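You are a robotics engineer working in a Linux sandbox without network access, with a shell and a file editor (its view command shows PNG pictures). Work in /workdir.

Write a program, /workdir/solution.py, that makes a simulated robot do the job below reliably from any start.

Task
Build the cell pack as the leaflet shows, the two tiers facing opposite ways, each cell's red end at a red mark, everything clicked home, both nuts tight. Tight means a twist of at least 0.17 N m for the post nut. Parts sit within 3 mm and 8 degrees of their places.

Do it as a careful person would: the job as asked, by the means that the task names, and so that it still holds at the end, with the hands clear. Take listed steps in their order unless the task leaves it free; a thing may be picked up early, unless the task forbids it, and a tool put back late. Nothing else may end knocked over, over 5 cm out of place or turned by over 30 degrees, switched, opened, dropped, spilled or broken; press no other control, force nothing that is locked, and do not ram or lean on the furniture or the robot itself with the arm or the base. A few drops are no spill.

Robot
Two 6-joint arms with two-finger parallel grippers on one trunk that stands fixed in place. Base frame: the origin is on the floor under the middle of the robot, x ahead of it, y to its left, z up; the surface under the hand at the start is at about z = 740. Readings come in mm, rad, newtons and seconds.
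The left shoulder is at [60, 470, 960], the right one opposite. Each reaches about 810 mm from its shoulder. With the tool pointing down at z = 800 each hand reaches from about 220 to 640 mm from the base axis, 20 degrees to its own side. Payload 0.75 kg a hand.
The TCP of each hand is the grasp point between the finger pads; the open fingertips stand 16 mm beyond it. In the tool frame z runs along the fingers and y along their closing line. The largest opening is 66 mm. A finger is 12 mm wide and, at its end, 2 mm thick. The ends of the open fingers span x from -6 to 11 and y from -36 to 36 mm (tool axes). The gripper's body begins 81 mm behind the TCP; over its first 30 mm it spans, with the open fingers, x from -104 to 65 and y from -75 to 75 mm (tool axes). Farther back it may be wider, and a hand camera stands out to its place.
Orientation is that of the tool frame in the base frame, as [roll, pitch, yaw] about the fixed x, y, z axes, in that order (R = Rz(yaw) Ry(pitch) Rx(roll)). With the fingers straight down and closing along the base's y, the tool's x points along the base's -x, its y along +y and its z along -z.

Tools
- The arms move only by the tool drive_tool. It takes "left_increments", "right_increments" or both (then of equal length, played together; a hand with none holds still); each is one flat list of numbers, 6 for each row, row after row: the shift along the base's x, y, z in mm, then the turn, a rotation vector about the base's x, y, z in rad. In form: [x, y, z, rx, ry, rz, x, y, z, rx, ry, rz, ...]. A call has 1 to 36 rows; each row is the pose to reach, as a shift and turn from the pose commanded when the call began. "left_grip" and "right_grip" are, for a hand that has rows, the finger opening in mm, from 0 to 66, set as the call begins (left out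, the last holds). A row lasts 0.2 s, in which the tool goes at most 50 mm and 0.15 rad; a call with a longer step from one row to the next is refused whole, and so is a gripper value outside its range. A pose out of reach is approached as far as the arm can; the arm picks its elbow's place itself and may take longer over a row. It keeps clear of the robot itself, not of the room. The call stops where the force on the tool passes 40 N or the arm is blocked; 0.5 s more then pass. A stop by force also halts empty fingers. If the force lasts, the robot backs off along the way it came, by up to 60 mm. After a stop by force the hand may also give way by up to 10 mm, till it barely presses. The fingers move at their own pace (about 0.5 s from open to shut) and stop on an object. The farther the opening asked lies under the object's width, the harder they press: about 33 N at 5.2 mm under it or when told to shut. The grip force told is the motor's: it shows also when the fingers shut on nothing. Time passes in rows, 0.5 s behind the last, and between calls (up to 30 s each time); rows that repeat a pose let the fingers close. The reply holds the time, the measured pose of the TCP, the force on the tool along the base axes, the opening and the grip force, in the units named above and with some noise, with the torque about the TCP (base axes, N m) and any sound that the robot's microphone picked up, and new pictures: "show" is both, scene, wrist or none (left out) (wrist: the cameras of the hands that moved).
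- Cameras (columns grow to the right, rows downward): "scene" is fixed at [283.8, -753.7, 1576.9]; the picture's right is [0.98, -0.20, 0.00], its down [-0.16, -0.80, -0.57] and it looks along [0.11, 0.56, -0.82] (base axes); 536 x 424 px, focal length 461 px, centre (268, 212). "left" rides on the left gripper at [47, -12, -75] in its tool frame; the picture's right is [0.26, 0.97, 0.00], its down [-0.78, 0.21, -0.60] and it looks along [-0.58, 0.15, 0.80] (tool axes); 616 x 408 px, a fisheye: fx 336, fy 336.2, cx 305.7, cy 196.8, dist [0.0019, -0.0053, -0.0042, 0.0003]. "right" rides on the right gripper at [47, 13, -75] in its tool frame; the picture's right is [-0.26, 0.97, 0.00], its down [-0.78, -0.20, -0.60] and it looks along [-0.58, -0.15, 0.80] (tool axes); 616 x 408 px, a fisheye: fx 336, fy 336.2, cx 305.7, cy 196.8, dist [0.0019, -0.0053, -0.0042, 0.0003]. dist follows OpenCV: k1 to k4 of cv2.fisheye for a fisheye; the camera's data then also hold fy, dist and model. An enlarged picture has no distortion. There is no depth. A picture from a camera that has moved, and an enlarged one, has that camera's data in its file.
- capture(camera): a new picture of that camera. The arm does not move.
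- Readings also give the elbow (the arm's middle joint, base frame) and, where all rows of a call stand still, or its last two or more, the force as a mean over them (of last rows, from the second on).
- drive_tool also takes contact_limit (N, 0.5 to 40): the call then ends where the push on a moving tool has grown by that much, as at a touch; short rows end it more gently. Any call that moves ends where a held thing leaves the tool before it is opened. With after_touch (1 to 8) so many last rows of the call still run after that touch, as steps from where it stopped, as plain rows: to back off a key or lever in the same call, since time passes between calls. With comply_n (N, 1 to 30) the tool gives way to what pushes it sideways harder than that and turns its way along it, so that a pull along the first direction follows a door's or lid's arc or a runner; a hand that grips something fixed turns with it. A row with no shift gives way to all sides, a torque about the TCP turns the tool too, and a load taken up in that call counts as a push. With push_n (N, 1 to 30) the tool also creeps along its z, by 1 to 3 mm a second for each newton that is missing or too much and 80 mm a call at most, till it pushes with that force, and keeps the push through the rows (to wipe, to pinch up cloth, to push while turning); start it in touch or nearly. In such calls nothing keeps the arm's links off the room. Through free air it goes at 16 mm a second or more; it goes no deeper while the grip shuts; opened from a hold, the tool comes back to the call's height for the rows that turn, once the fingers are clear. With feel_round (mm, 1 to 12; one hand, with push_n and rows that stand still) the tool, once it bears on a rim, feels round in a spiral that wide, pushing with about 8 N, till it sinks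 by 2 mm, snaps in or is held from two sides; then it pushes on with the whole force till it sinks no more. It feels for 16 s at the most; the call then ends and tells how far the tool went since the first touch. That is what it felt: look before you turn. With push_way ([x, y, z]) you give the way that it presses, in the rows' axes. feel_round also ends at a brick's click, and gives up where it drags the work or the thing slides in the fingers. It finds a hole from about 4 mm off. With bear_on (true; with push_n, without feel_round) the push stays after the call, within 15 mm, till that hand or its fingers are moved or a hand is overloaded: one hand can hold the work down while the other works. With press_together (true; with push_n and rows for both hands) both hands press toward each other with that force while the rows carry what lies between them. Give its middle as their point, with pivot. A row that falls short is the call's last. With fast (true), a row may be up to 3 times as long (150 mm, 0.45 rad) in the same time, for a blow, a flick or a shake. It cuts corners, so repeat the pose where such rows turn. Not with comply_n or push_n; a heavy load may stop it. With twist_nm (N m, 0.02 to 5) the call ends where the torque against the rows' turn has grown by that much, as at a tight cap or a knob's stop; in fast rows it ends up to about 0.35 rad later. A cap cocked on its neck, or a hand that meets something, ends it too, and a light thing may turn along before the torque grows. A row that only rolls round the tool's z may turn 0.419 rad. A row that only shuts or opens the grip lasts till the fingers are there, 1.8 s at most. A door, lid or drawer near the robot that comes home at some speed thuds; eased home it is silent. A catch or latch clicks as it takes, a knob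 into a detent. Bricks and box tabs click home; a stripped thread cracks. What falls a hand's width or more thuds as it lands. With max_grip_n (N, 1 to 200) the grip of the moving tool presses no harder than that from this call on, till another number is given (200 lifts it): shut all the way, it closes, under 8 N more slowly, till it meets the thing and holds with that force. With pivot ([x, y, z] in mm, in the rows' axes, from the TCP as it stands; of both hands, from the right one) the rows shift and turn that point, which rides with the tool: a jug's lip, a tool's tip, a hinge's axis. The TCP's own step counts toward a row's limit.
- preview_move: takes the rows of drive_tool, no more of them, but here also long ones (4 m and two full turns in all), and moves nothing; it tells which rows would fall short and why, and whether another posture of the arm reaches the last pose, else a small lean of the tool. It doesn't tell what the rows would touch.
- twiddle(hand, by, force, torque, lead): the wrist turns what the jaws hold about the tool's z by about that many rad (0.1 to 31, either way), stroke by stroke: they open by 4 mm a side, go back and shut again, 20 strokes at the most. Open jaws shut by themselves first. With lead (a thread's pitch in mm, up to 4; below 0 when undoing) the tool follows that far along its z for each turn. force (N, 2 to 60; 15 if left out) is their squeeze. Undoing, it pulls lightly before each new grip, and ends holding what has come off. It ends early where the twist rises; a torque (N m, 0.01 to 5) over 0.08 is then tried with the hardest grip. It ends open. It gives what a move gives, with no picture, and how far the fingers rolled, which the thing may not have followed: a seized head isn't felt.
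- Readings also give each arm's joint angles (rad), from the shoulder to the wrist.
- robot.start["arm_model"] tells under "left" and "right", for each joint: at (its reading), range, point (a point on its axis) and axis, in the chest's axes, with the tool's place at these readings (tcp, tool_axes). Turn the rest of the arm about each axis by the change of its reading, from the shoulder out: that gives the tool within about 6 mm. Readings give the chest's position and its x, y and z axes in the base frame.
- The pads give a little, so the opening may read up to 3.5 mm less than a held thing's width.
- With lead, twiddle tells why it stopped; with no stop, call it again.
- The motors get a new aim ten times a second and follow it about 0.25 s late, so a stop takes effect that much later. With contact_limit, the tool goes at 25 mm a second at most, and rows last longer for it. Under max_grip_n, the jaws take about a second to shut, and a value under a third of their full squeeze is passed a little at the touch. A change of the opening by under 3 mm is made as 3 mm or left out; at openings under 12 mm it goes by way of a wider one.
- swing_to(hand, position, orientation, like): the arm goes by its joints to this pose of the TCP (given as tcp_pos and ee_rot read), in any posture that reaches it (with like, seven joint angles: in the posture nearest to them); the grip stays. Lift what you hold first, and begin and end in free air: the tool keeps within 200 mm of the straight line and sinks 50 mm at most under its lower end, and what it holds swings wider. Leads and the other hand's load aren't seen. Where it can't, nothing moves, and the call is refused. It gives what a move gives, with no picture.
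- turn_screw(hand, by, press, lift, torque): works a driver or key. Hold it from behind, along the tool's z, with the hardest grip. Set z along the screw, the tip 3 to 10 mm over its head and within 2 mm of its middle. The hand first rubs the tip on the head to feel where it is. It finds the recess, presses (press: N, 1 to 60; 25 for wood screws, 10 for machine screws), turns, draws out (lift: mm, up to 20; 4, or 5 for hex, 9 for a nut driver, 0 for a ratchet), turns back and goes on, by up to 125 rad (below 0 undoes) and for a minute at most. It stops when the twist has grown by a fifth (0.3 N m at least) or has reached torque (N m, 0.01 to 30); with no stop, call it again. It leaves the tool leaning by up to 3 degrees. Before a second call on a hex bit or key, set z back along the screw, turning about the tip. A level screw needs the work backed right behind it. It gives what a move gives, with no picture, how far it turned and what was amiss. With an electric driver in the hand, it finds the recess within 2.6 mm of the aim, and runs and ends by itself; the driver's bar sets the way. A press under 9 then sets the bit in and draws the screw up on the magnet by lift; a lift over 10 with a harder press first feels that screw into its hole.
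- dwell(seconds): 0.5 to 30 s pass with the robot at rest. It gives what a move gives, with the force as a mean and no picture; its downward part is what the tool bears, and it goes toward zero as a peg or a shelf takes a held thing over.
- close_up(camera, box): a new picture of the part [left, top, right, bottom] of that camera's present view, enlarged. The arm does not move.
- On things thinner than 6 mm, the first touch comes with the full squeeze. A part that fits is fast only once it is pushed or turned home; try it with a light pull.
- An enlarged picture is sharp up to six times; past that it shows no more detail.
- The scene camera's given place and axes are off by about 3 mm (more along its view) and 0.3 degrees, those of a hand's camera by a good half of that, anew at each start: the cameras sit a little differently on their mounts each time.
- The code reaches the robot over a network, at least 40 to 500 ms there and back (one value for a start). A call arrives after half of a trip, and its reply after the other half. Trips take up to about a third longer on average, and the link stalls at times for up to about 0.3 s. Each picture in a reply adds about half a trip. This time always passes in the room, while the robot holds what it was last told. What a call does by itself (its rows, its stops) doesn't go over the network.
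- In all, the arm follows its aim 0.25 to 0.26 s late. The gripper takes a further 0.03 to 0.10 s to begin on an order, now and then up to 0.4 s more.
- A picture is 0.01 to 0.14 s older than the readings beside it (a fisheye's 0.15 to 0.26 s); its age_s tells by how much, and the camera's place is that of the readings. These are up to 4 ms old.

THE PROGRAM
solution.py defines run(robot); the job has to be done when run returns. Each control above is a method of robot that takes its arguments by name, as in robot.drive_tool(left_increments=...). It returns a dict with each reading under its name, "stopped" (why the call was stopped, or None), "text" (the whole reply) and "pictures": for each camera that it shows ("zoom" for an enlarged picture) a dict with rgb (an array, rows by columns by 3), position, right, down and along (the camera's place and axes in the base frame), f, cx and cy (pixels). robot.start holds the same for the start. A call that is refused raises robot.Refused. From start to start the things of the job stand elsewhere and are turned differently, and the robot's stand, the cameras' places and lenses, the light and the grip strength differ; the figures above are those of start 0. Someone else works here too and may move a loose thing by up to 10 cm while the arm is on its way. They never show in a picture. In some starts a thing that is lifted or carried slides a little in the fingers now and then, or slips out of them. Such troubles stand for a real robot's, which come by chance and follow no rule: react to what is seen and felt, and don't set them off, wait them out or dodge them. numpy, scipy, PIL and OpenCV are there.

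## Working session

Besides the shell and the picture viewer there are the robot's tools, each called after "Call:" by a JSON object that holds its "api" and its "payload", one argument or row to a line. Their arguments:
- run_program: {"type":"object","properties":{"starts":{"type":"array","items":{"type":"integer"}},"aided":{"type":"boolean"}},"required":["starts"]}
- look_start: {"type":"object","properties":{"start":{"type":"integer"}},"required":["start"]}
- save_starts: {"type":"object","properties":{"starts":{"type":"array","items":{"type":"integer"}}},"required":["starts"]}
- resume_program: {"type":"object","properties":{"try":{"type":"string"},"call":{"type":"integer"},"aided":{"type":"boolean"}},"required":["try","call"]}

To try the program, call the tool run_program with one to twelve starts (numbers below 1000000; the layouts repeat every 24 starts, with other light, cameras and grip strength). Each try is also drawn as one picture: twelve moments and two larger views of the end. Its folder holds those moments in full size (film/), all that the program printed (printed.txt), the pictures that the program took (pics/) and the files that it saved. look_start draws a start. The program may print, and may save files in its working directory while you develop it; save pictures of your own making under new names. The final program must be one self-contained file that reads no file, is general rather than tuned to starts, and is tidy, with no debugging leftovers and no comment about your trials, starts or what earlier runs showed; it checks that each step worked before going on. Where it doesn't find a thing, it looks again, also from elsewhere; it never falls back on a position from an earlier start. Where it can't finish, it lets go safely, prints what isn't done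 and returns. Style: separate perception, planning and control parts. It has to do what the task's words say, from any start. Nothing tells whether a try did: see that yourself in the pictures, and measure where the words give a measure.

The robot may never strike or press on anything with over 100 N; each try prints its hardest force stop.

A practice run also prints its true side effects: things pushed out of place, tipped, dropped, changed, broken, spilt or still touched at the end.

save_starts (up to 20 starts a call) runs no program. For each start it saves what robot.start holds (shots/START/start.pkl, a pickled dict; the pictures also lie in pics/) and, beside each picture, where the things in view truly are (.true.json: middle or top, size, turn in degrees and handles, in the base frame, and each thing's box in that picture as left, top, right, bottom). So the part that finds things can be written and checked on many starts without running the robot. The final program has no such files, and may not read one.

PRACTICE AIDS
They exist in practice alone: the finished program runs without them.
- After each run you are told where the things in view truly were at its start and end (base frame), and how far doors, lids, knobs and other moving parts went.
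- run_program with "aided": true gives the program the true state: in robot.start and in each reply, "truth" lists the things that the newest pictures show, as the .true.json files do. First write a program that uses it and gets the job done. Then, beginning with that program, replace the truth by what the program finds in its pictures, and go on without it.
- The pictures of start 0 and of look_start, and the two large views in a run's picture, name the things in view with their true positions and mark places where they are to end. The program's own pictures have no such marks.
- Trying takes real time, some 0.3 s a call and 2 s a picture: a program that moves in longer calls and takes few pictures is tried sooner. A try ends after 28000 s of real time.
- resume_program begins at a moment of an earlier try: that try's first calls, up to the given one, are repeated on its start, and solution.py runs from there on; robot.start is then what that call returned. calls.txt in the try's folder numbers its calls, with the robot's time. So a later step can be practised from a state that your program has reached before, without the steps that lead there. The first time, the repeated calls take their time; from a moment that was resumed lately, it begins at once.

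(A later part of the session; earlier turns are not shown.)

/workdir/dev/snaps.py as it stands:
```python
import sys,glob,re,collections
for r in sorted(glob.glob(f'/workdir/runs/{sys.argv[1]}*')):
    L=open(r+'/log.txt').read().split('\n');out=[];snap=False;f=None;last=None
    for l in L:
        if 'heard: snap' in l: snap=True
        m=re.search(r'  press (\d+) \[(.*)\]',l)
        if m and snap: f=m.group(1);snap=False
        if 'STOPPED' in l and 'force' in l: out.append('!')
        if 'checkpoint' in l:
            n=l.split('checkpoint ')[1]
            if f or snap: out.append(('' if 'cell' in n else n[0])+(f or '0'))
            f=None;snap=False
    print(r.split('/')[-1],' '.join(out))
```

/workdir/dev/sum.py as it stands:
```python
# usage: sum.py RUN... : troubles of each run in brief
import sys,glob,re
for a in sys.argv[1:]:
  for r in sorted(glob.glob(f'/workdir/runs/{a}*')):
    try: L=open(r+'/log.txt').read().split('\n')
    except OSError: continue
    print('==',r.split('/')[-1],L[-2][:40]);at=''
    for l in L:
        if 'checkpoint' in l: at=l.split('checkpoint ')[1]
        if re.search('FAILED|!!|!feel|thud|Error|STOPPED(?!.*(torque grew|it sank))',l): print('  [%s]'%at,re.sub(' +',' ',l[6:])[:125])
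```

Call:
{"api": "run_program", "payload": {
  "starts": [1,6,8,10,11,12,14,15]
}}

```text
start 1: the program ran to its end; ended at 2279 s after 1320 calls; force stops 2, the hardest at 40 N; side effects: none; picture: runs/042_start1/film.png
truly, at the start (base frame, mm): pack base middle [527.0, 53.0, 782.0], turned -89.0 degrees; upper cell holder middle [525.0, 323.0, 761.0], turned 91.0 degrees; fuse deck middle [534.0, -217.0, 767.0], turned -89.0 degrees; lithium cell middle [346.0, 184.0, 759.0], turned -116.0 degrees; lithium cell middle [287.0, 288.0, 749.0], turned 152.0 degrees; lithium cell middle [445.0, 235.0, 759.0], turned 7.0 degrees; lithium cell middle [443.0, 354.0, 759.0], turned -7.0 degrees; lithium cell middle [374.0, 378.0, 759.0], turned 91.0 degrees; lithium cell middle [373.0, 416.0, 759.0], turned 91.0 degrees; lithium cell middle [383.0, -124.0, 759.0], turned 91.0 degrees; lithium cell middle [274.0, -161.0, 749.0], turned -44.0 degrees; lithium cell middle [384.0, -200.0, 759.0], turned -89.0 degrees; lithium cell middle [307.0, -259.0, 755.0], turned 86.0 degrees; lithium cell middle [455.0, -225.0, 759.0], turned -13.0 degrees; lithium cell middle [381.0, -437.0, 749.0], turned -120.0 degrees; post nut middle [306.0, 33.0, 751.0], turned 90.0 degrees
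truly, at the end (base frame, mm): pack base middle [459.0, 18.0, 782.0], turned -92.0 degrees; upper cell holder middle [461.0, 18.0, 791.0], turned 88.0 degrees; fuse deck middle [462.0, 18.0, 812.0], turned -92.0 degrees; post nut middle [465.0, 117.0, 816.0], turned -142.0 degrees; post nut middle [459.0, -81.0, 816.0], turned -26.0 degrees; yellow blade fuse middle [462.0, 36.0, 827.0], turned 88.0 degrees; green blade fuse middle [461.0, -1.0, 827.0], turned 88.0 degrees; fuse hood middle [462.0, 18.0, 828.0], turned 88.0 degrees; arming link middle [432.0, -38.0, 825.0], turned 88.0 degrees; purple t-shirt middle [604.0, -541.0, 786.0], its own corners (two of the hem, then the upper outer ends) [[702.0, -583.0, 742.0], [670.0, -565.0, 741.0], [701.0, -501.0, 771.0], [700.0, -515.0, 744.0]], the middle of its top edge [545.0, -519.0, 819.0], 12% lying open
Trouble: drive_tool was refused: row 1 steps farther than a row can; nothing moved.
Trouble: the cover does not sit in its place.
built

start 6: the program ran to its end; ended at 499 s after 300 calls; force stops 18, the hardest at 40 N; side effects: pack base is still touched; pack cell5 is still touched; picture: runs/042_start6/film.png
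truly, at the start (base frame, mm): pack base middle [571.0, 54.0, 782.0], turned -91.0 degrees; upper cell holder middle [576.0, 323.0, 761.0], turned 89.0 degrees; fuse deck middle [571.0, -216.0, 767.0], turned -91.0 degrees; lithium cell middle [345.0, 181.0, 749.0], turned -15.0 degrees; lithium cell middle [426.0, 268.0, 759.0], turned -91.0 degrees; lithium cell middle [354.0, 299.0, 749.0], turned 0.0 degrees; lithium cell middle [427.0, 344.0, 759.0], turned -91.0 degrees; lithium cell middle [500.0, 374.0, 759.0], turned -171.0 degrees; lithium cell middle [382.0, 430.0, 759.0], turned 18.0 degrees; lithium cell middle [303.0, -45.0, 749.0], turned -42.0 degrees; lithium cell middle [421.0, -158.0, 759.0], turned -91.0 degrees; lithium cell middle [336.0, -168.0, 749.0], turned 172.0 degrees; lithium cell middle [338.0, -287.0, 749.0], turned -22.0 degrees; lithium cell middle [420.0, -272.0, 759.0], turned 89.0 degrees; lithium cell middle [420.0, -310.0, 759.0], turned -91.0 degrees; post nut middle [333.0, 29.0, 748.0], turned 104.0 degrees
truly, at the end (base frame, mm): pack base middle [427.0, 111.0, 803.0], turned 55.0 degrees; upper cell holder middle [576.0, 323.0, 761.0], turned 89.0 degrees; fuse deck middle [571.0, -217.0, 767.0], turned -91.0 degrees; lithium cell middle [345.0, 181.0, 749.0], turned -15.0 degrees; lithium cell middle [426.0, 268.0, 759.0], turned -91.0 degrees; lithium cell middle [354.0, 299.0, 749.0], turned 0.0 degrees; lithium cell middle [427.0, 344.0, 759.0], turned -91.0 degrees; lithium cell middle [498.0, 374.0, 759.0], turned -171.0 degrees; lithium cell middle [383.0, 53.0, 792.0], turned 59.0 degrees; lithium cell middle [303.0, -45.0, 749.0], turned -42.0 degrees; lithium cell middle [421.0, -158.0, 759.0], turned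 -91.0 degrees; lithium cell middle [336.0, -168.0, 749.0], turned 172.0 degrees; lithium cell middle [338.0, -287.0, 749.0], turned -22.0 degrees; lithium cell middle [420.0, -272.0, 759.0], turned 89.0 degrees; lithium cell middle [420.0, -310.0, 759.0], turned -91.0 degrees; post nut middle [327.0, 28.0, 748.0], turned 110.0 degrees
Trouble: the left hand does not get to its goal.
Trouble: the left hand does not get to its goal.
Trouble: the left hand does not get to its goal.
Trouble: the left hand does not get to its goal.
Trouble: the left hand does not get to its goal.
Trouble: the left hand does not get to its goal.
gave up at lower cell 6

start 8: the program ran to its end; ended at 2429 s after 1345 calls; force stops 3, the hardest at 44 N; side effects: none; picture: runs/042_start8/film.png
truly, at the start (base frame, mm): pack base middle [531.0, -44.0, 782.0], turned -90.0 degrees; upper cell holder middle [535.0, 226.0, 761.0], turned 90.0 degrees; fuse deck middle [534.0, -314.0, 767.0], turned -90.0 degrees; lithium cell middle [384.0, 131.0, 759.0], turned -90.0 degrees; lithium cell middle [359.0, 169.0, 759.0], turned -93.0 degrees; lithium cell middle [385.0, 207.0, 759.0], turned 90.0 degrees; lithium cell middle [454.0, 287.0, 759.0], turned -3.0 degrees; lithium cell middle [385.0, 283.0, 759.0], turned 90.0 degrees; lithium cell middle [289.0, 337.0, 749.0], turned 135.0 degrees; lithium cell middle [384.0, -219.0, 759.0], turned 90.0 degrees; lithium cell middle [384.0, -257.0, 759.0], turned -90.0 degrees; lithium cell middle [296.0, -322.0, 754.0], turned 118.0 degrees; lithium cell middle [384.0, -333.0, 759.0], turned -90.0 degrees; lithium cell middle [460.0, -368.0, 759.0], turned -11.0 degrees; lithium cell middle [401.0, -437.0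, 759.0], turned 40.0 degrees; post nut middle [400.0, -71.0, 758.0], turned 27.0 degrees
truly, at the end (base frame, mm): pack base middle [465.0, -1.0, 782.0], turned -62.0 degrees; upper cell holder middle [467.0, 1.0, 791.0], turned 118.0 degrees; fuse deck middle [468.0, -1.0, 812.0], turned -62.0 degrees; post nut middle [421.0, 87.0, 816.0], turned -30.0 degrees; post nut middle [515.0, -87.0, 816.0], turned 25.0 degrees; yellow blade fuse middle [459.0, 16.0, 827.0], turned 119.0 degrees; green blade fuse middle [477.0, -18.0, 828.0], turned 119.0 degrees; fuse hood middle [468.0, -1.0, 828.0], turned 118.0 degrees; arming link middle [371.0, 19.0, 755.0], turned -142.0 degrees; cell pack board middle [487.0, -45.0, 751.0], turned -90.0 degrees; purple t-shirt middle [604.0, -641.0, 786.0], its own corners (two of the hem, then the upper outer ends) [[702.0, -684.0, 742.0], [670.0, -665.0, 741.0], [700.0, -602.0, 771.0], [700.0, -615.0, 744.0]], the middle of its top edge [545.0, -620.0, 819.0], 12% lying open; cell pack leaflet middle [802.0, -43.0, 873.0], turned -84.0 degrees
Trouble: the pack does not show clearly.
Trouble: the green fuse is not home.
Trouble: no hand can get at the plug.
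Trouble: no hand can get at the plug.
Trouble: no hand can get at the plug.
Trouble: no hand can get at the plug.
Trouble: no hand can get at the plug.
Trouble: no hand can get at the plug.
gave up at plug

start 10: the program ran to its end; ended at 1937 s after 1219 calls; force stops 1, the hardest at 40 N; side effects: none; picture: runs/042_start10/film.png
truly, at the start (base frame, mm): pack base middle [562.0, 50.0, 782.0], turned -90.0 degrees; upper cell holder middle [565.0, 320.0, 761.0], turned 90.0 degrees; fuse deck middle [565.0, -220.0, 767.0], turned -90.0 degrees; lithium cell middle [367.0, 181.0, 759.0], turned 174.0 degrees; lithium cell middle [424.0, 232.0, 759.0], turned -8.0 degrees; lithium cell middle [332.0, 264.0, 749.0], turned 12.0 degrees; lithium cell middle [492.0, 306.0, 759.0], turned -7.0 degrees; lithium cell middle [415.0, 377.0, 759.0], turned 90.0 degrees; lithium cell middle [467.0, 506.0, 749.0], turned -95.0 degrees; lithium cell middle [415.0, -125.0, 759.0], turned 90.0 degrees; lithium cell middle [318.0, -191.0, 749.0], turned 179.0 degrees; lithium cell middle [415.0, -201.0, 759.0], turned -90.0 degrees; lithium cell middle [415.0, -239.0, 759.0], turned -90.0 degrees; lithium cell middle [485.0, -355.0, 758.0], turned 173.0 degrees; lithium cell middle [415.0, -315.0, 759.0], turned -90.0 degrees; post nut middle [374.0, -16.0, 758.0], turned -21.0 degrees
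truly, at the end (base frame, mm): pack base middle [458.0, 20.0, 782.0], turned -90.0 degrees; upper cell holder middle [461.0, 20.0, 791.0], turned 90.0 degrees; fuse deck middle [462.0, 20.0, 812.0], turned -90.0 degrees; post nut middle [461.0, 119.0, 816.0], turned 107.0 degrees; post nut middle [462.0, -79.0, 816.0], turned -101.0 degrees; yellow blade fuse middle [462.0, 39.0, 827.0], turned 91.0 degrees; green blade fuse middle [462.0, 1.0, 827.0], turned 90.0 degrees; fuse hood middle [462.0, 20.0, 828.0], turned -90.0 degrees; arming link middle [434.0, -36.0, 825.0], turned 90.0 degrees; purple t-shirt middle [654.0, -541.0, 786.0], its own corners (two of the hem, then the upper outer ends) [[752.0, -583.0, 742.0], [720.0, -565.0, 741.0], [751.0, -501.0, 771.0], [750.0, -515.0, 744.0]], the middle of its top edge [595.0, -519.0, 819.0], 12% lying open
Trouble: the cover does not sit in its place.
built

start 11: the program ran to its end; ended at 503 s after 267 calls; force stops 0; side effects: none; picture: runs/042_start11/film.png
truly, at the start (base frame, mm): pack base middle [565.0, -76.0, 782.0], turned -90.0 degrees; upper cell holder middle [569.0, 194.0, 761.0], turned 90.0 degrees; fuse deck middle [567.0, -346.0, 767.0], turned -90.0 degrees; lithium cell middle [452.0, 16.0, 759.0], turned -100.0 degrees; lithium cell middle [421.0, 103.0, 759.0], turned -179.0 degrees; lithium cell middle [468.0, 87.0, 759.0], turned -75.0 degrees; lithium cell middle [429.0, 187.0, 761.0], turned -61.0 degrees; lithium cell middle [420.0, 252.0, 759.0], turned 90.0 degrees; lithium cell middle [420.0, 290.0, 759.0], turned 90.0 degrees; lithium cell middle [418.0, -250.0, 759.0], turned 90.0 degrees; lithium cell middle [303.0, -360.0, 749.0], turned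 -137.0 degrees; lithium cell middle [417.0, -326.0, 759.0], turned -90.0 degrees; lithium cell middle [417.0, -364.0, 759.0], turned -90.0 degrees; lithium cell middle [417.0, -402.0, 759.0], turned 90.0 degrees; lithium cell middle [417.0, -440.0, 759.0], turned -90.0 degrees; post nut middle [338.0, -80.0, 748.0], turned -153.0 degrees
truly, at the end (base frame, mm): pack base middle [500.0, 10.0, 782.0], turned -90.0 degrees; upper cell holder middle [576.0, 267.0, 761.0], turned 150.0 degrees; fuse deck middle [567.0, -346.0, 767.0], turned -90.0 degrees; lithium cell middle [330.0, 0.0, 749.0], turned -180.0 degrees; lithium cell middle [421.0, 103.0, 759.0], turned -179.0 degrees; lithium cell middle [492.0, 196.0, 759.0], turned 0.0 degrees; lithium cell middle [429.0, 187.0, 761.0], turned -61.0 degrees; lithium cell middle [420.0, 252.0, 759.0], turned 90.0 degrees; lithium cell middle [420.0, 290.0, 759.0], turned 90.0 degrees; lithium cell middle [418.0, -250.0, 759.0], turned 90.0 degrees; lithium cell middle [303.0, -360.0, 749.0], turned -137.0 degrees; lithium cell middle [417.0, -326.0, 759.0], turned -90.0 degrees; lithium cell middle [417.0, -364.0, 759.0], turned -90.0 degrees; lithium cell middle [417.0, -402.0, 759.0], turned 90.0 degrees; lithium cell middle [417.0, -440.0, 759.0], turned -90.0 degrees; post nut middle [338.0, -80.0, 748.0], turned -153.0 degrees
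Trouble: there is no room to work on the base.
Trouble: there is no room to work on the base.
Trouble: there is no room to work on the base.
Trouble: there is no room to work on the base.
Trouble: there is no room to work on the base.
Trouble: there is no room to work on the base.
gave up at near

start 12: the program ran to its end; ended at 484 s after 233 calls; force stops 0; side effects: none; picture: runs/042_start12/film.png
truly, at the start (base frame, mm): pack base middle [574.0, -103.0, 782.0], turned -90.0 degrees; upper cell holder middle [577.0, 167.0, 761.0], turned 90.0 degrees; fuse deck middle [578.0, -373.0, 767.0], turned -90.0 degrees; lithium cell middle [395.0, 44.0, 759.0], turned 70.0 degrees; lithium cell middle [482.0, 73.0, 759.0], turned 51.0 degrees; lithium cell middle [330.0, 140.0, 749.0], turned -149.0 degrees; lithium cell middle [427.0, 186.0, 759.0], turned -90.0 degrees; lithium cell middle [482.0, 273.0, 759.0], turned 153.0 degrees; lithium cell middle [410.0, 295.0, 759.0], turned -122.0 degrees; lithium cell middle [428.0, -278.0, 759.0], turned 90.0 degrees; lithium cell middle [428.0, -316.0, 759.0], turned -90.0 degrees; lithium cell middle [506.0, -313.0, 759.0], turned -1.0 degrees; lithium cell middle [428.0, -392.0, 759.0], turned -90.0 degrees; lithium cell middle [467.0, -525.0, 749.0], turned -95.0 degrees; lithium cell middle [330.0, -476.0, 749.0], turned 46.0 degrees; post nut middle [380.0, -160.0, 758.0], turned 79.0 degrees
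truly, at the end (base frame, mm): pack base middle [508.0, 5.0, 782.0], turned -90.0 degrees; upper cell holder middle [571.0, 430.0, 751.0], turned 90.0 degrees; fuse deck middle [578.0, -373.0, 767.0], turned -90.0 degrees; lithium cell middle [395.0, 44.0, 759.0], turned 70.0 degrees; lithium cell middle [503.0, 193.0, 759.0], turned 0.0 degrees; lithium cell middle [330.0, 140.0, 749.0], turned -149.0 degrees; lithium cell middle [427.0, 186.0, 759.0], turned -90.0 degrees; lithium cell middle [482.0, 273.0, 759.0], turned 153.0 degrees; lithium cell middle [410.0, 295.0, 759.0], turned -122.0 degrees; lithium cell middle [428.0, -278.0, 759.0], turned 90.0 degrees; lithium cell middle [428.0, -316.0, 759.0], turned -90.0 degrees; lithium cell middle [506.0, -313.0, 759.0], turned -1.0 degrees; lithium cell middle [428.0, -392.0, 759.0], turned -90.0 degrees; lithium cell middle [467.0, -525.0, 749.0], turned -95.0 degrees; lithium cell middle [330.0, -476.0, 749.0], turned 46.0 degrees; post nut middle [380.0, -160.0, 758.0], turned 79.0 degrees
Trouble: there is no room to work on the base.
Trouble: there is no room to work on the base.
Trouble: there is no room to work on the base.
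Trouble: there is no room to work on the base.
Trouble: there is no room to work on the base.
Trouble: there is no room to work on the base.
gave up at near

start 14: the program ran to its end; ended at 1748 s after 1101 calls; force stops 1, the hardest at 40 N; side effects: none; picture: runs/042_start14/film.png
truly, at the start (base frame, mm): pack base middle [530.0, 34.0, 782.0], turned -90.0 degrees; upper cell holder middle [534.0, 304.0, 761.0], turned 90.0 degrees; fuse deck middle [533.0, -236.0, 767.0], turned -90.0 degrees; lithium cell middle [382.0, 162.0, 759.0], turned -139.0 degrees; lithium cell middle [445.0, 200.0, 759.0], turned -179.0 degrees; lithium cell middle [384.0, 286.0, 759.0], turned 90.0 degrees; lithium cell middle [384.0, 324.0, 759.0], turned -90.0 degrees; lithium cell middle [386.0, 419.0, 759.0], turned -4.0 degrees; lithium cell middle [453.0, 392.0, 759.0], turned -18.0 degrees; lithium cell middle [383.0, -140.0, 759.0], turned 90.0 degrees; lithium cell middle [383.0, -178.0, 759.0], turned -90.0 degrees; lithium cell middle [383.0, -216.0, 759.0], turned -90.0 degrees; lithium cell middle [440.0, -246.0, 759.0], turned 4.0 degrees; lithium cell middle [302.0, -269.0, 749.0], turned 168.0 degrees; lithium cell middle [446.0, -342.0, 759.0], turned 155.0 degrees; post nut middle [325.0, -8.0, 758.0], turned 45.0 degrees
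truly, at the end (base frame, mm): pack base middle [488.0, 13.0, 782.0], turned -89.0 degrees; upper cell holder middle [490.0, 13.0, 791.0], turned 91.0 degrees; fuse deck middle [491.0, 13.0, 812.0], turned -89.0 degrees; post nut middle [490.0, 113.0, 816.0], turned -27.0 degrees; post nut middle [492.0, -85.0, 816.0], turned -80.0 degrees; yellow blade fuse middle [491.0, 32.0, 827.0], turned 90.0 degrees; green blade fuse middle [491.0, -6.0, 827.0], turned 90.0 degrees; fuse hood middle [491.0, 13.0, 828.0], turned -89.0 degrees; arming link middle [464.0, -44.0, 825.0], turned 91.0 degrees; purple t-shirt middle [604.0, -541.0, 786.0], its own corners (two of the hem, then the upper outer ends) [[702.0, -584.0, 742.0], [670.0, -565.0, 741.0], [700.0, -502.0, 771.0], [700.0, -515.0, 744.0]], the middle of its top edge [545.0, -520.0, 819.0], 12% lying open
Trouble: the plug is not where it was.
built

start 15: the program ran to its end; ended at 2646 s after 1562 calls; force stops 0; side effects: none; picture: runs/042_start15/film.png
truly, at the start (base frame, mm): pack base middle [569.0, -14.0, 782.0], turned -89.0 degrees; upper cell holder middle [568.0, 256.0, 761.0], turned 91.0 degrees; fuse deck middle [576.0, -284.0, 767.0], turned -89.0 degrees; lithium cell middle [420.0, 158.0, 759.0], turned -89.0 degrees; lithium cell middle [419.0, 196.0, 759.0], turned -89.0 degrees; lithium cell middle [328.0, 260.0, 749.0], turned 145.0 degrees; lithium cell middle [418.0, 272.0, 759.0], turned -89.0 degrees; lithium cell middle [418.0, 310.0, 759.0], turned 91.0 degrees; lithium cell middle [302.0, 323.0, 749.0], turned 58.0 degrees; lithium cell middle [425.0, -192.0, 759.0], turned 91.0 degrees; lithium cell middle [340.0, -250.0, 749.0], turned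 -3.0 degrees; lithium cell middle [426.0, -268.0, 759.0], turned -89.0 degrees; lithium cell middle [488.0, -331.0, 759.0], turned 97.0 degrees; lithium cell middle [496.0, -426.0, 756.0], turned -9.0 degrees; lithium cell middle [405.0, -382.0, 761.0], turned 106.0 degrees; post nut middle [378.0, -86.0, 758.0], turned -148.0 degrees
truly, at the end (base frame, mm): pack base middle [461.0, 7.0, 782.0], turned -89.0 degrees; upper cell holder middle [463.0, 7.0, 791.0], turned 91.0 degrees; fuse deck middle [463.0, 7.0, 812.0], turned -89.0 degrees; lithium cell middle [465.0, -66.0, 769.0], turned -88.0 degrees; post nut middle [461.0, 106.0, 816.0], turned -98.0 degrees; post nut middle [466.0, -92.0, 816.0], turned 129.0 degrees; yellow blade fuse middle [493.0, 25.0, 814.0], turned -89.0 degrees; green blade fuse middle [329.0, 15.0, 744.0], turned -91.0 degrees; fuse hood middle [316.0, 146.0, 750.0], turned 89.0 degrees; arming link middle [343.0, 72.0, 745.0], turned -123.0 degrees; purple t-shirt middle [654.0, -591.0, 786.0], its own corners (two of the hem, then the upper outer ends) [[752.0, -633.0, 742.0], [720.0, -615.0, 741.0], [751.0, -551.0, 771.0], [750.0, -565.0, 744.0]], the middle of its top edge [595.0, -569.0, 819.0], 12% lying open
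Trouble: the green fuse is not where it was.
Trouble: the yellow fuse does not sit in its place.
Trouble: no yellow fuse is to be seen.
Trouble: no yellow fuse is to be seen.
Trouble: no yellow fuse is to be seen.
Trouble: no yellow fuse is to be seen.
Trouble: no yellow fuse is to be seen.
gave up at yellow fuse
```

```bash
cd /workdir; python3 dev/sum.py 042 | cut -c1-150 | grep -v "^$" | awk '!s[$0]++' | head -120; python3 dev/snaps.py 042
```

```text
== 042_start1  2279 c1319 == checkpoint away
  [] c55 !! survey 0 220
  [lower cell 3] c328 !! clarify cell(440 349 759 y84 e66)
  [lower cell 3] c328 !! look_for cell(440 349 759 y84 e66)
  [right nut] c927 !! survey 0 380
  [right nut] c974 FAILED drive_tool was refused: row 1 steps farther than a row can; nothing moved
  [green fuse] c1101 enter cover 0.00 [ 0.21 11.37] !!
  [green fuse] c1121 enter cover 1.20 [-1.75 12.2 ] !!
  [green fuse] c1166 STOPPED drive_tool stopped in row 4 (left hand): the force on the tool passed its limit at 40 N (the readings are from 
  [green fuse] c1181 STOPPED drive_tool stopped in row 5 (left hand): the force on the tool passed its limit at 40 N (the readings are from 
  [green fuse] c1199 FAILED the cover does not sit in its place
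== 042_start10  1938 c1219 == checkpoint away
  [] c56 !! survey 0 220
  [green fuse] c1016 !! clarify cove(323 14 773 y114 e0)
  [green fuse] c1032 !! look_for cove(323 14 773 y114 e0)
  [green fuse] c1117 STOPPED drive_tool stopped in row 5 (left hand): the force on the tool passed its limit at 40 N (the readings are from 
  [green fuse] c1136 FAILED the cover does not sit in its place
== 042_start11   503 c267 FAILED there is no room to wo
  [] c59 !! survey 0 220
  [looked] c234 FAILED there is no room to work on the base
  [looked] c242 FAILED there is no room to work on the base
  [looked] c249 FAILED there is no room to work on the base
  [looked] c255 FAILED there is no room to work on the base
  [looked] c261 FAILED there is no room to work on the base
  [looked] c267 FAILED there is no room to work on the base
== 042_start12   484 c233 FAILED there is no room to wo
  [] c58 !! survey 0 220
  [looked] c202 FAILED there is no room to work on the base
  [looked] c209 FAILED there is no room to work on the base
  [looked] c215 FAILED there is no room to work on the base
  [looked] c221 FAILED there is no room to work on the base
  [looked] c227 FAILED there is no room to work on the base
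  [looked] c233 FAILED there is no room to work on the base
== 042_start14  1748 c1101 == checkpoint away
  [looked] c127 !! clarify plug(441 58 755 y62 e20)
  [looked] c127 !! look_for plug(441 58 755 y62 e20)
  [looked] c136 FAILED the plug is not where it was
  [right nut] c925 !feel [-0.74 -2.01 -6.56 0.22 -3.13 0.07]
  [green fuse] c1037 STOPPED drive_tool stopped in row 5 (right hand): the force on the tool passed its limit at 40 N (the readings are from
== 042_start15  2646 c1562 FAILED no yellow fuse is to 
  [looked] c133 !! clarify gree(424 -36 754 y-94 e24)
  [looked] c133 !! look_for gree(424 -36 754 y-94 e24)
  [looked] c142 FAILED the green fuse is not where it was
  [right nut] c1058 FAILED the yellow fuse does not sit in its place
  [right nut] c1067 !! clarify yell(462 26 838 y92 e67)
  [right nut] c1067 !! look_for yell(462 26 838 y92 e67)
  [right nut] c1076 !! survey 0 380
  [right nut] c1164 FAILED no yellow fuse is to be seen
  [right nut] c1172 !! survey 0 380
  [right nut] c1269 FAILED no yellow fuse is to be seen
  [right nut] c1277 !! survey 0 380
  [right nut] c1370 FAILED no yellow fuse is to be seen
  [right nut] c1378 !! survey 0 380
  [right nut] c1466 FAILED no yellow fuse is to be seen
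  [right nut] c1474 !! survey 0 380
  [right nut] c1562 FAILED no yellow fuse is to be seen
== 042_start6   499 c300 FAILED the left hand does not
  [near] c210 STOPPED drive_tool stopped in row 4 (left hand): the force on the tool passed its limit at 40 N (the readings are from a
  [near] c215 STOPPED drive_tool stopped in row 4 (left hand): the force on the tool passed its limit at 40 N (the readings are from a
  [near] c219 STOPPED drive_tool stopped in row 6 (left hand): the force on the tool passed its limit at 40 N (the readings are from a
  [near] c222 FAILED the left hand does not get to its goal
  [near] c228 !! relocate base(472 15 759 y-2 e0)
  [near] c229 STOPPED drive_tool stopped in row 4 (left hand): the force on the tool passed its limit at 40 N (the readings are from a
  [near] c233 STOPPED drive_tool stopped in row 3 (left hand): the force on the tool passed its limit at 40 N (the readings are from a
  [near] c237 STOPPED drive_tool stopped in row 3 (left hand): the force on the tool passed its limit at 40 N (the readings are from a
  [near] c240 FAILED the left hand does not get to its goal
  [near] c244 STOPPED drive_tool stopped in row 4 (left hand): the force on the tool passed its limit at 40 N (the readings are from a
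  [near] c248 STOPPED drive_tool stopped in row 4 (left hand): the force on the tool passed its limit at 40 N (the readings are from a
  [near] c252 STOPPED drive_tool stopped in row 3 (left hand): the force on the tool passed its limit at 40 N (the readings are from a
  [near] c255 FAILED the left hand does not get to its goal
  [near] c259 STOPPED drive_tool stopped in row 4 (left hand): the force on the tool passed its limit at 40 N (the readings are from a
  [near] c263 STOPPED drive_tool stopped in row 4 (left hand): the force on the tool passed its limit at 40 N (the readings are from a
  [near] c267 STOPPED drive_tool stopped in row 4 (left hand): the force on the tool passed its limit at 40 N (the readings are from a
  [near] c270 FAILED the left hand does not get to its goal
  [near] c274 STOPPED drive_tool stopped in row 4 (left hand): the force on the tool passed its limit at 40 N (the readings are from a
  [near] c278 STOPPED drive_tool stopped in row 4 (left hand): the force on the tool passed its limit at 40 N (the readings are from a
  [near] c282 STOPPED drive_tool stopped in row 4 (left hand): the force on the tool passed its limit at 40 N (the readings are from a
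  [near] c285 FAILED the left hand does not get to its goal
  [near] c289 STOPPED drive_tool stopped in row 4 (left hand): the force on the tool passed its limit at 40 N (the readings are from a
  [near] c293 STOPPED drive_tool stopped in row 4 (left hand): the force on the tool passed its limit at 40 N (the readings are from a
  [near] c297 STOPPED drive_tool stopped in row 4 (left hand): the force on the tool passed its limit at 40 N (the readings are from a
  [near] c300 FAILED the left hand does not get to its goal
== 042_start8  2428 c1345 FAILED no hand can get at th
  [looked] c148 !! clarify uppe(537 223 751 y179 e0)
  [looked] c148 !! look_for uppe(537 223 751 y179 e0)
  [looked] c148 !! relocate uppe(537 223 751 y179 e0)
  [left nut] c877 STOPPED drive_tool stopped in row 1 (right hand): the held thing left the tool; the commanded pose is now the measured o
  [left nut] c880 FAILED the pack does not show clearly
  [left nut] c886 !! relocate base(490 0 759 y-2 e0)
  [yellow fuse] c1017 !feel [ 2.27 1.21 -4.28 2.07 -2.39 -0.48]
  [yellow fuse] c1039 STOPPED drive_tool stopped in row 5 (right hand): the force on the tool passed its limit at 40 N (the readings are from
  [yellow fuse] c1056 STOPPED drive_tool stopped in row 2 (right hand): the force on the tool passed its limit at 44 N (the readings are from
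  [yellow fuse] c1071 STOPPED drive_tool stopped in row 5 (right hand): the force on the tool passed its limit at 40 N (the readings are from
  [yellow fuse] c1079 FAILED the green fuse is not home
  [cover] c1162 !! clarify plug(396 36 755 y-161 e26)
  [cover] c1178 !! look_for plug(396 36 755 y-161 e26)
  [cover] c1188 !! clarify plug(368 20 755 y-140 e33)
  [cover] c1192 !! clarify plug(368 21 755 y-143 e33)
  [cover] c1197 !! clarify plug(367 21 756 y-143 e33)
  [cover] c1201 !! clarify plug(368 21 756 y-142 e33)
  [cover] c1205 FAILED no hand can get at the plug
  [cover] c1211 !! clarify plug(368 20 755 y-143 e33)
  [cover] c1215 !! clarify plug(368 21 756 y-143 e33)
  [cover] c1219 !! clarify plug(367 21 756 y-142 e33)
  [cover] c1223 !! clarify plug(368 20 755 y-143 e33)
  [cover] c1228 !! clarify plug(368 21 756 y-143 e33)
  [cover] c1232 FAILED no hand can get at the plug
  [cover] c1238 !! clarify plug(368 21 756 y-142 e33)
  [cover] c1242 !! clarify plug(368 20 755 y-143 e33)
  [cover] c1247 !! clarify plug(368 21 756 y-143 e33)
  [cover] c1251 !! clarify plug(367 21 756 y-142 e33)
  [cover] c1255 !! clarify plug(368 20 755 y-143 e33)
  [cover] c1261 FAILED no hand can get at the plug
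  [cover] c1267 !! clarify plug(368 22 757 y-143 e33)
  [cover] c1271 !! clarify plug(367 21 756 y-142 e33)
  [cover] c1275 !! clarify plug(368 21 755 y-143 e33)
  [cover] c1281 !! clarify plug(368 21 757 y-143 e33)
  [cover] c1285 !! clarify plug(367 21 756 y-142 e33)
  [cover] c1289 FAILED no hand can get at the plug
  [cover] c1295 !! clarify plug(368 21 756 y-143 e33)
042_start1 11 16 16 26 16 16 6 21 16 26 21 16 y16 g16 ! ! c26 p16
042_start10 11 11 11 11 11 21 6 11 6 16 11 11 y21 g16 ! c21 p16
042_start11 
042_start12 
042_start14 16 11 11 11 11 11 21 11 11 11 11 11 y16 g16 ! c21 p16
042_start15 11 16 11 16 6 11 11 11 21 11 11 11
042_start6 ! ! ! ! ! ! ! ! ! ! ! ! ! ! ! ! ! !
042_start8 16 11 16 11 11 21 11 6 11 11 11 11 y16 ! ! ! g11 c16
```

```bash
cd /workdir; cat src/g_plan.py; cat src/e_world.py
```

```text
# =====================================================================================
# Planning
# =====================================================================================

HOVER = 35.0
ROW_SHIFT, ROW_TURN = 40.0, 0.135


def leaning(yaw, tilt=0.0, towards=0.0):
    """The tool's orientation: turned about the vertical, then tilted to point towards a heading."""
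    return rot(np.array([np.sin(towards), -np.cos(towards), 0]) * tilt) @ rot(EZ * yaw) @ DOWN


ORIENTATIONS = np.array([leaning(yaw * DEG, tilt * DEG, towards * DEG) for yaw in range(0, 360, 15)
                         for tilt in range(0, 51, 10) for towards in range(0, 360 if tilt else 1, 30)])


def plan_view(arm, relief, target, wish, distance):
    """Joint angles that bring a point well into the camera's picture, with the tool turned about as wished."""
    camera, off_axis = arm.given_mount[:3, 3], 24 * DEG
    sight = unit(np.array([-np.sin(off_axis), -camera[1] / 150, np.cos(off_axis)]))
    unlike = np.arccos(np.clip((np.einsum('nij,ij->n', ORIENTATIONS, wish) - 1) / 2, -1, 1)) \
        + 2 * np.arccos(np.clip(ORIENTATIONS[:, :, 2] @ wish[:, 2], -1, 1))
    for far in distance * np.array([1, 1.25, 1.6, 2]):
        tools = poses(target - ORIENTATIONS @ (camera + far * sight), ORIENTATIONS)
        reached = np.flatnonzero(arm.slack(arm.joints(tools, 1)) > 0.08)
        best = reached[np.argsort(unlike[reached])[:150]]
        free = best[relief.room(tools[best], hand_cloud(WIDEST, WIDEST), Relief.TRAVEL) > 10]
        if len(free):
            return arm.joints(tools[free[0]])
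    return None


def plan_transit(arm, relief, start, goal, gaps, load=None):
    """Joint angles from start to goal, raised on the way so that the hand and its load (points on the tool) pass over everything."""
    plain = np.linspace(start, goal, 41)
    tools = arm.true_pose(plain)
    clouds = list(hand_cloud(*gaps))
    if load is not None:
        clouds[0] = np.vstack([clouds[0], load])
    lack = np.maximum(-relief.room(tools, clouds, Relief.TRAVEL), 0)
    run = np.linalg.norm(np.diff(tools[:, :3, 3], axis=0), axis=1) + 100 * np.abs(np.diff(plain[:, 3:], axis=0)).max(1)
    run = np.r_[0, np.cumsum(run)]
    tools[:, 2, 3] += (lack - 0.5 * np.abs(run - run[:, None])).max(1)
    raised = np.clip(plain + wrap(arm.joints(tools) - plain), JOINT_LOW, JOINT_HIGH)
    return np.vstack([start, raised, goal])


def paced(arm, path, pace=1.0):
    """A path cut into rows, at a share of the greatest speed, starting and ending gently."""
    tools = arm.read_pose(path)
    steps = np.array([between(a, b) for a, b in zip(tools, tools[1:])])
    effort = np.maximum(np.linalg.norm(steps[:, :3], axis=1) / ROW_SHIFT, np.linalg.norm(steps[:, 3:], axis=1) / ROW_TURN)
    effort = np.r_[0, np.cumsum(effort + 1e-6)]
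    counts = np.arange(1, int(effort[-1] / pace / 0.93) + 4)
    speeds = np.minimum(1, np.minimum(0.4 * counts, 0.3 * counts[::-1] - 0.15))
    return np.stack([np.interp(np.cumsum(speeds) / speeds.sum() * effort[-1], effort, joint) for joint in path.T], 1)


LEANS = np.arange(-45, 46, 7.5) * DEG
GOOD_ENOUGH = 3.0


def raised(places, height):
    return shift(z=height) @ places


@lru_cache(maxsize=None)
def grasps_of(kind):
    """The ways to hold a part: the tool's poses in its frame, the widths between the fingers, and how poor each hold is."""
    grasps = []
    for grip in kind.grips:
        for flip, lean, spot, depth in product((0, np.pi), LEANS, grip.spots, grip.depths):
            turn, tip = rot(EY * lean) @ rot(EZ * flip) @ DOWN, np.array([spot, 0, 5 * abs(np.sin(lean)) - depth])
            grasps.append((grip.frame @ pose(tip - turn @ [grip.centre, 0, TIP[2]], turn), grip.width,
                           0.02 * abs(spot) + 0.15 * (grip.depths[0] - depth)))
    return [np.array(column) for column in zip(*grasps)]


def reach_costs(arm, tools, rise=HOVER):
    """How awkward each pose of the tool is for the arm and its camera; inf where the arm can't come down to it."""
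    tilt = np.arccos(np.clip(-tools[:, 2, 2], -1, 1))
    costs, some = np.full(len(tools), np.inf), np.flatnonzero(tilt < 68 * DEG)
    low, high = arm.joints(tools[some], 1), arm.joints(raised(tools[some], rise), 1)
    slack = np.minimum(arm.slack(low), arm.slack(high)) - (np.abs(low - high).max(1) > 1)
    grazing = np.arccos(np.clip(tools[some, 2, :3] @ unit(arm.given_mount[:3, 3] - TIP), -1, 1))
    costs[some] = np.where(slack > 0.03, tilt[some] ** 2 + 2 * ramp(slack, 0.35, 0) ** 2 + ramp(grazing, 45 * DEG, 90 * DEG), np.inf)
    return costs


class Stances:
    """For each grasp of a part at a pose, with one arm: its cost, the best twin of that pose, the fingers' opening and the lift needed.

    The fingers open by one of `spreads` (mm, cost) beyond the part's width; the part may stay up to `give` above the pose.
    """

    PICKING, PUTTING = ((12, 0.0), (6, 0.8), (3.5, 2.5)), ((3.5, 0.0),)

    def __init__(self, arm, relief, kind, place, spreads, give=0.0, rise=HOVER, wanted=True):
        grasps, widths, _ = grasps_of(kind)
        twins = place @ kind.twins
        twin, grasp = np.nonzero(np.broadcast_to(wanted, (len(twins), len(grasps))))
        tools = twins[twin] @ grasps[grasp]
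        reach = reach_costs(arm, tools, rise) + 3 * tools[:, 2, 1] ** 2
        table = np.full((len(spreads), len(twins), len(grasps), 2), np.inf)
        for width, (k, (spread, penalty)) in product(set(widths), enumerate(spreads)):
            some = np.flatnonzero(np.isfinite(reach) & (widths[grasp] == width))
            clouds = hand_cloud(width, width + spread)
            lift = np.maximum(-relief.room(tools[some], clouds, Relief.TIGHT), 0)
            some, lift = some[lift <= give], lift[lift <= give]
            cramped = np.clip(-relief.room(tools[some], clouds, Relief.AMPLE) - lift, 0, 10)
            table[k, twin[some], grasp[some]] = np.stack([reach[some] + penalty + 0.15 * cramped + 0.15 * lift, lift], 1)
        spread, twin = np.divmod(table[..., 0].reshape(-1, len(grasps)).argmin(0), len(twins))
        self.arm, self.kind, self.twins, self.openings = arm, kind, kind.twins[twin], widths + np.array(spreads)[spread, 0]
        self.costs, self.lifts = table[spread, twin, np.arange(len(grasps))].T
        self.place = place


class Transfer:
    """The best way for one arm to take a part from one stance to another."""

    def __init__(self, pick, put):
        grasps, widths, flaws = grasps_of(pick.kind)
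        costs = pick.costs + put.costs + flaws
        k = costs.argmin()
        self.arm, self.cost, self.number, self.grasp, self.width = pick.arm, costs[k], k, grasps[k], widths[k]
        self.pick_twin, self.opening, self.goal, self.put_twin = pick.twins[k], pick.openings[k], put.place, put.twins[k]
        self.pick, self.seat = pick, None


def cheapest(plans):
    return min((plan for plan in plans if plan is not None and np.isfinite(plan.cost)), key=lambda plan: plan.cost, default=None)


def pick_stances(arms, relief, thing):
    return [Stances(arm, relief, thing.kind, thing.place, Stances.PICKING, give=1.0) for arm in arms]


def seat_stances(arms, relief, seat, pack):
    """The stances in a seat. The more upright the hand, the surer its aim; a nut it has to hold quite upright."""
    tilts = np.arccos(np.clip(-grasps_of(seat.kind)[0][:, 2, 2], -1, 1))
    wanted = tilts < {NUT: 2, COVER: 46}.get(seat.kind, 180) * DEG
    stances = [Stances(arm, relief, seat.kind, pack @ seat.home, Stances.PUTTING, seat.give + 1.0, seat.entry + 25, wanted) for arm in arms]
    for stance in stances:
        stance.costs = stance.costs + (seat.kind is not CELL) * tilts ** 2
    return stances


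def free_places(relief, kind, rests, near, count):
    """Poses in which a part can rest on level ground with room round it, at a number of spots near a point."""
    spots = corners(np.arange(282, 583, 12), np.arange(-600, 601, 12), [0])
    spots[:, 2] = relief.height(spots)
    spots = spots[np.isin(spots[:, 2].round(), (MAT_Z, TABLE_Z))]
    spots, places = spots[np.argsort(np.linalg.norm(spots[:, :2] - near[:2], axis=1))], []
    for rest in rests:
        turned = poses(np.zeros(3), turns(2, np.arange(0, 1 if kind is NUT and abs(rest[2, 2]) > 0.9 else 360, 30) * DEG))
        feet = thinned(apply(rest, kind.skin) * [1, 1, 0], 10) @ turned[:, :3, :3].transpose(0, 2, 1)
        fits = np.stack([(relief.height(spots[:, None] + foot, 18).max(1) < spots[:, 2] + 0.5)
                         & (relief.height(spots[:, None] + 0.6 * foot, -8).min(1) > spots[:, 2] - 0.5) for foot in feet], 1)
        for _ in range(count):
            left = np.flatnonzero(fits.any(1))
            if len(left):
                k = left[fits[left[:8]].sum(1).argmax()]
                places += list(shift(*spots[k]) @ turned[fits[k]] @ rest)
                fits[np.linalg.norm(spots - spots[k], axis=1) < 55] = False
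    return places


def transfer_to(picks, relief, place):
    return cheapest(Transfer(pick, Stances(pick.arm, relief, pick.kind, place, Stances.PICKING[:1], 1.0, wanted=np.isfinite(pick.costs)))
                    for pick in picks if np.isfinite(pick.costs).any())


def plan_stopover(picks, puts, relief, kind, direct):
    """The first of two transfers that take a part to its seat by way of a free place; unless `direct`, one that stands it up more."""
    plans, askew = [], 10 * np.arccos(np.clip(-grasps_of(kind)[0][:, 2, 2], -1, 1))
    rests = [rest for rest in kind.rests if kind is not NUT or rest[2, 2] > (0.9 if direct else -0.5)]
    for place in free_places(relief, kind, rests, np.array([370, 0]), 7 if direct else 3):
        first = transfer_to(picks, relief, place)
        if first:
            onward = [(put.arm, put.costs if direct else askew) for put in puts]
            first.cost += min((Stances(arm, relief, kind, place, Stances.PICKING[:1], 1.0, wanted=np.isfinite(costs)).costs + costs).min()
                              for arm, costs in onward)
            plans.append(first)
    return cheapest(plans)


def plan_removal(picks, relief, thing, rests):
    """A transfer of a part to a free place nearby, where it lies in one of some of its rests."""
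    plans = []
    for place in free_places(relief, thing.kind, rests, thing.middle, 5):
        plan = transfer_to(picks, relief, place)
        if plan:
            step = between(thing.place @ plan.pick_twin, place @ plan.put_twin)
            plan.cost += np.linalg.norm(step[:3]) / 300 + 0.3 * np.linalg.norm(step[3:])
            plans.append(plan)
    return cheapest(plans)


def swept_by_base(start, goal, margin):
    """The room that the base takes on its way to a goal, with a margin there."""
    plate = corners(*PLATE_SPAN, (-40, 40))
    return Solid(np.vstack([apply(start, plate), apply(goal, plate + margin * np.sign(plate) * [1, 1, 0])]), GROUND)


def plan_workplace(arms, world):
    """Where to slide the base so that each post is well within reach of an upright hand, and what is in the way of that."""
    base, mat, deck = (world.the(kind) for kind in (BASE, MAT, DECK))
    fixed = np.vstack([apply(mat.place, skin(MAT.shape[2:], 4.0)), apply(deck.place @ shift(y=8), DECK.skin)])
    movable = [(thing, apply(thing.place, thing.kind.skin)) for thing in world.things if thing not in (base, mat, deck)]
    choices = []
    for x, y in product(np.arange(430, 531, 2.5), range(-48, 49, 6)):
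        goal = flat(x, y, MAT_Z, heading(mat.place[:, 0]))
        tools = [pose(apply(goal, (0, arm.sign * POST_Y, POST_TOP + 15)), DOWN) for arm in arms]
        slack = min(arm.joints(tool, 1)[2] - JOINT_LOW[2] for arm, tool in zip(arms, tools))
        spare = swept_by_base(base.place, goal, 0).distance(fixed).min() if slack > -0.2 else 0
        if spare > 0:
            narrow, wide = swept_by_base(base.place, goal, 10), swept_by_base(base.place, goal, 20)
            in_way = [thing for thing, points in movable if (narrow if thing.kind is HOLDER else wide).distance(points).min() < 2]
            choices.append((len(in_way) + 5 * (max(0.45 - slack, 0) / 0.45) ** 2 + 0.5 * ramp(spare, 5, 0) + abs(y) / 40, goal, in_way))
    return min(choices, key=lambda choice: choice[0])[1:] if choices else (None, [])


def over_nut(nut, yaw):
    """The tool's pose for turning a nut on its post."""
    return flat(*nut.place[:3, 3], yaw) @ pose((-1.2, 0, 5.5 + TIP[2]), rot(EX * np.pi))


def plan_push(arm, relief, top, gap, yaws, now):
    """The tool's pose in which the fingertips best bear on the point `top`, closing along its y turned by one of some yaws."""
    tools = []
    for yaw, lean in product(yaws, LEANS):
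        turn = rot(EZ * yaw) @ rot(EY * lean) @ DOWN
        corner = TIP + 5 * EX * np.sign(-turn[2, 0]) * (abs(lean) > 0.01)
        tools.append(top @ pose(-turn @ corner, turn))
    tools = np.array(tools)
    costs = reach_costs(arm, tools, 25) + [2 * (1 + tool[2, 2]) + 0.1 * np.linalg.norm(between(now, tool)[3:]) for tool in tools]
    costs[relief.room(raised(tools, 1), hand_cloud(gap, gap)[1:], Relief.TIGHT[1:]) < 0] = np.inf
    return tools[costs.argmin()] if np.isfinite(costs.min()) else None


# =====================================================================================
# What is known of the room
# =====================================================================================

class Thing:
    """A part and its pose. It has a `seat` once it is in the pack, and a `landmark` while it serves the calibration.

    `evidence` is how well it has been seen, and `failures` how often the work on it has gone wrong.
    """

    def __init__(self, kind, place):
        self.kind, self.place = kind, place
        self.landmark, self.seat, self.held, self.clicked = None, None, False, False
        self.evidence, self.failures = 0.0, 0

    @property
    def loose(self):
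        return not (self.seat or self.held)

    @property
    def middle(self):
        return apply(self.place, self.kind.shape[0].middle)


class Relief:
    """The heights of the room's surfaces on a grid of 1 mm."""

    CORNER, SIZE = np.array([140, -800]), np.array([630, 1600])
    # For the fingertips, the shanks and the hand's body: the least room beside and under them, and what is ample.
    TIGHT, AMPLE, TRAVEL = ((1, 0.2), (3, 1), (11, 4)), ((4, 0.2), (7, 5), (20, 12)), ((14, 14), (16, 14), (24, 14))

    def __init__(self, bodies):
        self.layers = {0: np.zeros(self.SIZE, np.float32)}
        for solids, place in bodies:
            for solid in solids:
                self.add(solid, place)

    def add(self, solid, place):
        outline = apply(place, solid.points)[:, :2] - self.CORNER
        low, high = (np.clip(v, 0, self.SIZE).astype(int) for v in (np.ceil(outline.min(0)), outline.max(0) + 1))
        xs, ys = (np.arange(low[k], high[k], dtype=np.float32) + self.CORNER[k] - np.float32(place[k, 3]) for k in (0, 1))
        top, bottom = np.float32(np.inf), np.float32(-np.inf)
        for (a, b, c), d in zip(solid.planes[:, :3] @ place[:3, :3].T, solid.planes[:, 3]):
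            level = np.add.outer(np.float32(a) * xs + np.float32(d), np.float32(b) * ys) / np.float32(-c if abs(c) > 1e-5 else -1e-5)
            top, bottom = (top, np.maximum(bottom, level)) if c < -1e-5 else (np.minimum(top, level), bottom)
        window = self.layers[0][low[0]:high[0], low[1]:high[1]]
        np.maximum(window, np.where(top >= bottom, top + np.float32(place[2, 3]), 0), out=window)

    def height(self, points, radius=0):
        """The highest surface within a radius of each point, or with a radius below 0 the lowest."""
        if radius not in self.layers:
            spread = cv2.dilate if radius > 0 else cv2.erode
            self.layers[radius] = spread(self.layers[0], np.ones((2 * abs(radius) + 1,) * 2, np.uint8))
        rows, columns = (np.clip(points[..., k] - (self.CORNER[k] - 0.5), 0, self.SIZE[k] - 1).astype(np.intp) for k in (0, 1))
        return self.layers[radius][rows, columns]

    def room(self, tools, clouds, margins):
        """For each pose of the tool, by how much the clouds of points on it could sink before one lacks its margins."""
        least = np.full(len(tools), np.inf)
        for cloud, (beside, under) in zip(clouds, margins):
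            for k in range(0, len(tools), 200):
                some = tools[k:k + 200].astype(np.float32)
                points = cloud.astype(np.float32) @ some[:, :3, :3].transpose(0, 2, 1) + some[:, None, :3, 3]
                least[k:k + 200] = np.minimum(least[k:k + 200], (points[..., 2] - self.height(points, beside)).min(1) - under)
        return least


class World:
    def __init__(self):
        self.things, self.tops = [], (None, None)
        self.unseen = [([box((150, 770), (-800, 800), (TABLE_Z, 822), GROUND)], np.eye(4))]

    def add(self, kind, place):
        self.things.append(Thing(kind, place))
        return self.things[-1]

    def all(self, kind):
        return [thing for thing in self.things if thing.kind is kind]

    def the(self, kind):
        return next(iter(self.all(kind)), None)

    def loose(self, kind):
        return [thing for thing in self.all(kind) if thing.loose]

    def complete(self):
        return all(len(self.all(kind)) >= count for kind, count in STOCK.items())

    def pack(self):
        """The base and all that has been put into it."""
        return [self.the(BASE)] + [thing for thing in self.things if thing.seat]

    def pack_shape(self):
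        return BASE.shape + [solid for thing in self.pack()[1:] if thing.kind is not COVER for solid in thing.seat.shape]

    def seated_in(self, seat):
        return next((thing for thing in self.things if thing.seat is seat), None)

    def on_pack(self, thing):
        x, y, _ = apply(inv(self.the(BASE).place), thing.middle)
        return abs(x) < PLATE_SPAN[0][1] + 8 and abs(y) < PLATE_SPAN[1][1] + 8

    def platforms(self):
        """The relief of the large parts, on which small ones may lie."""
        bodies = [(thing.kind.shape, thing.place) for thing in self.things if thing.seat or (thing.kind in LARGE and not thing.held)]
        key = [place.round(1).tobytes() for _, place in bodies]
        if key != self.tops[0]:
            self.tops = key, Relief(bodies)
        return self.tops[1]

    def move_pack(self, place):
        for thing in self.pack():
            thing.place = place @ thing.seat.home if thing.seat else place

    def bodies(self, without=()):
        return [(thing.kind.shape, thing.place) for thing in self.things if thing not in without]

    def relief(self, without=(), reserved=()):
        return Relief(self.bodies(without) + self.unseen + list(reserved) + [(STAND_SHAPE, np.eye(4))]
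                      + [(SURROUNDINGS, mat.place) for mat in self.all(MAT)])
```

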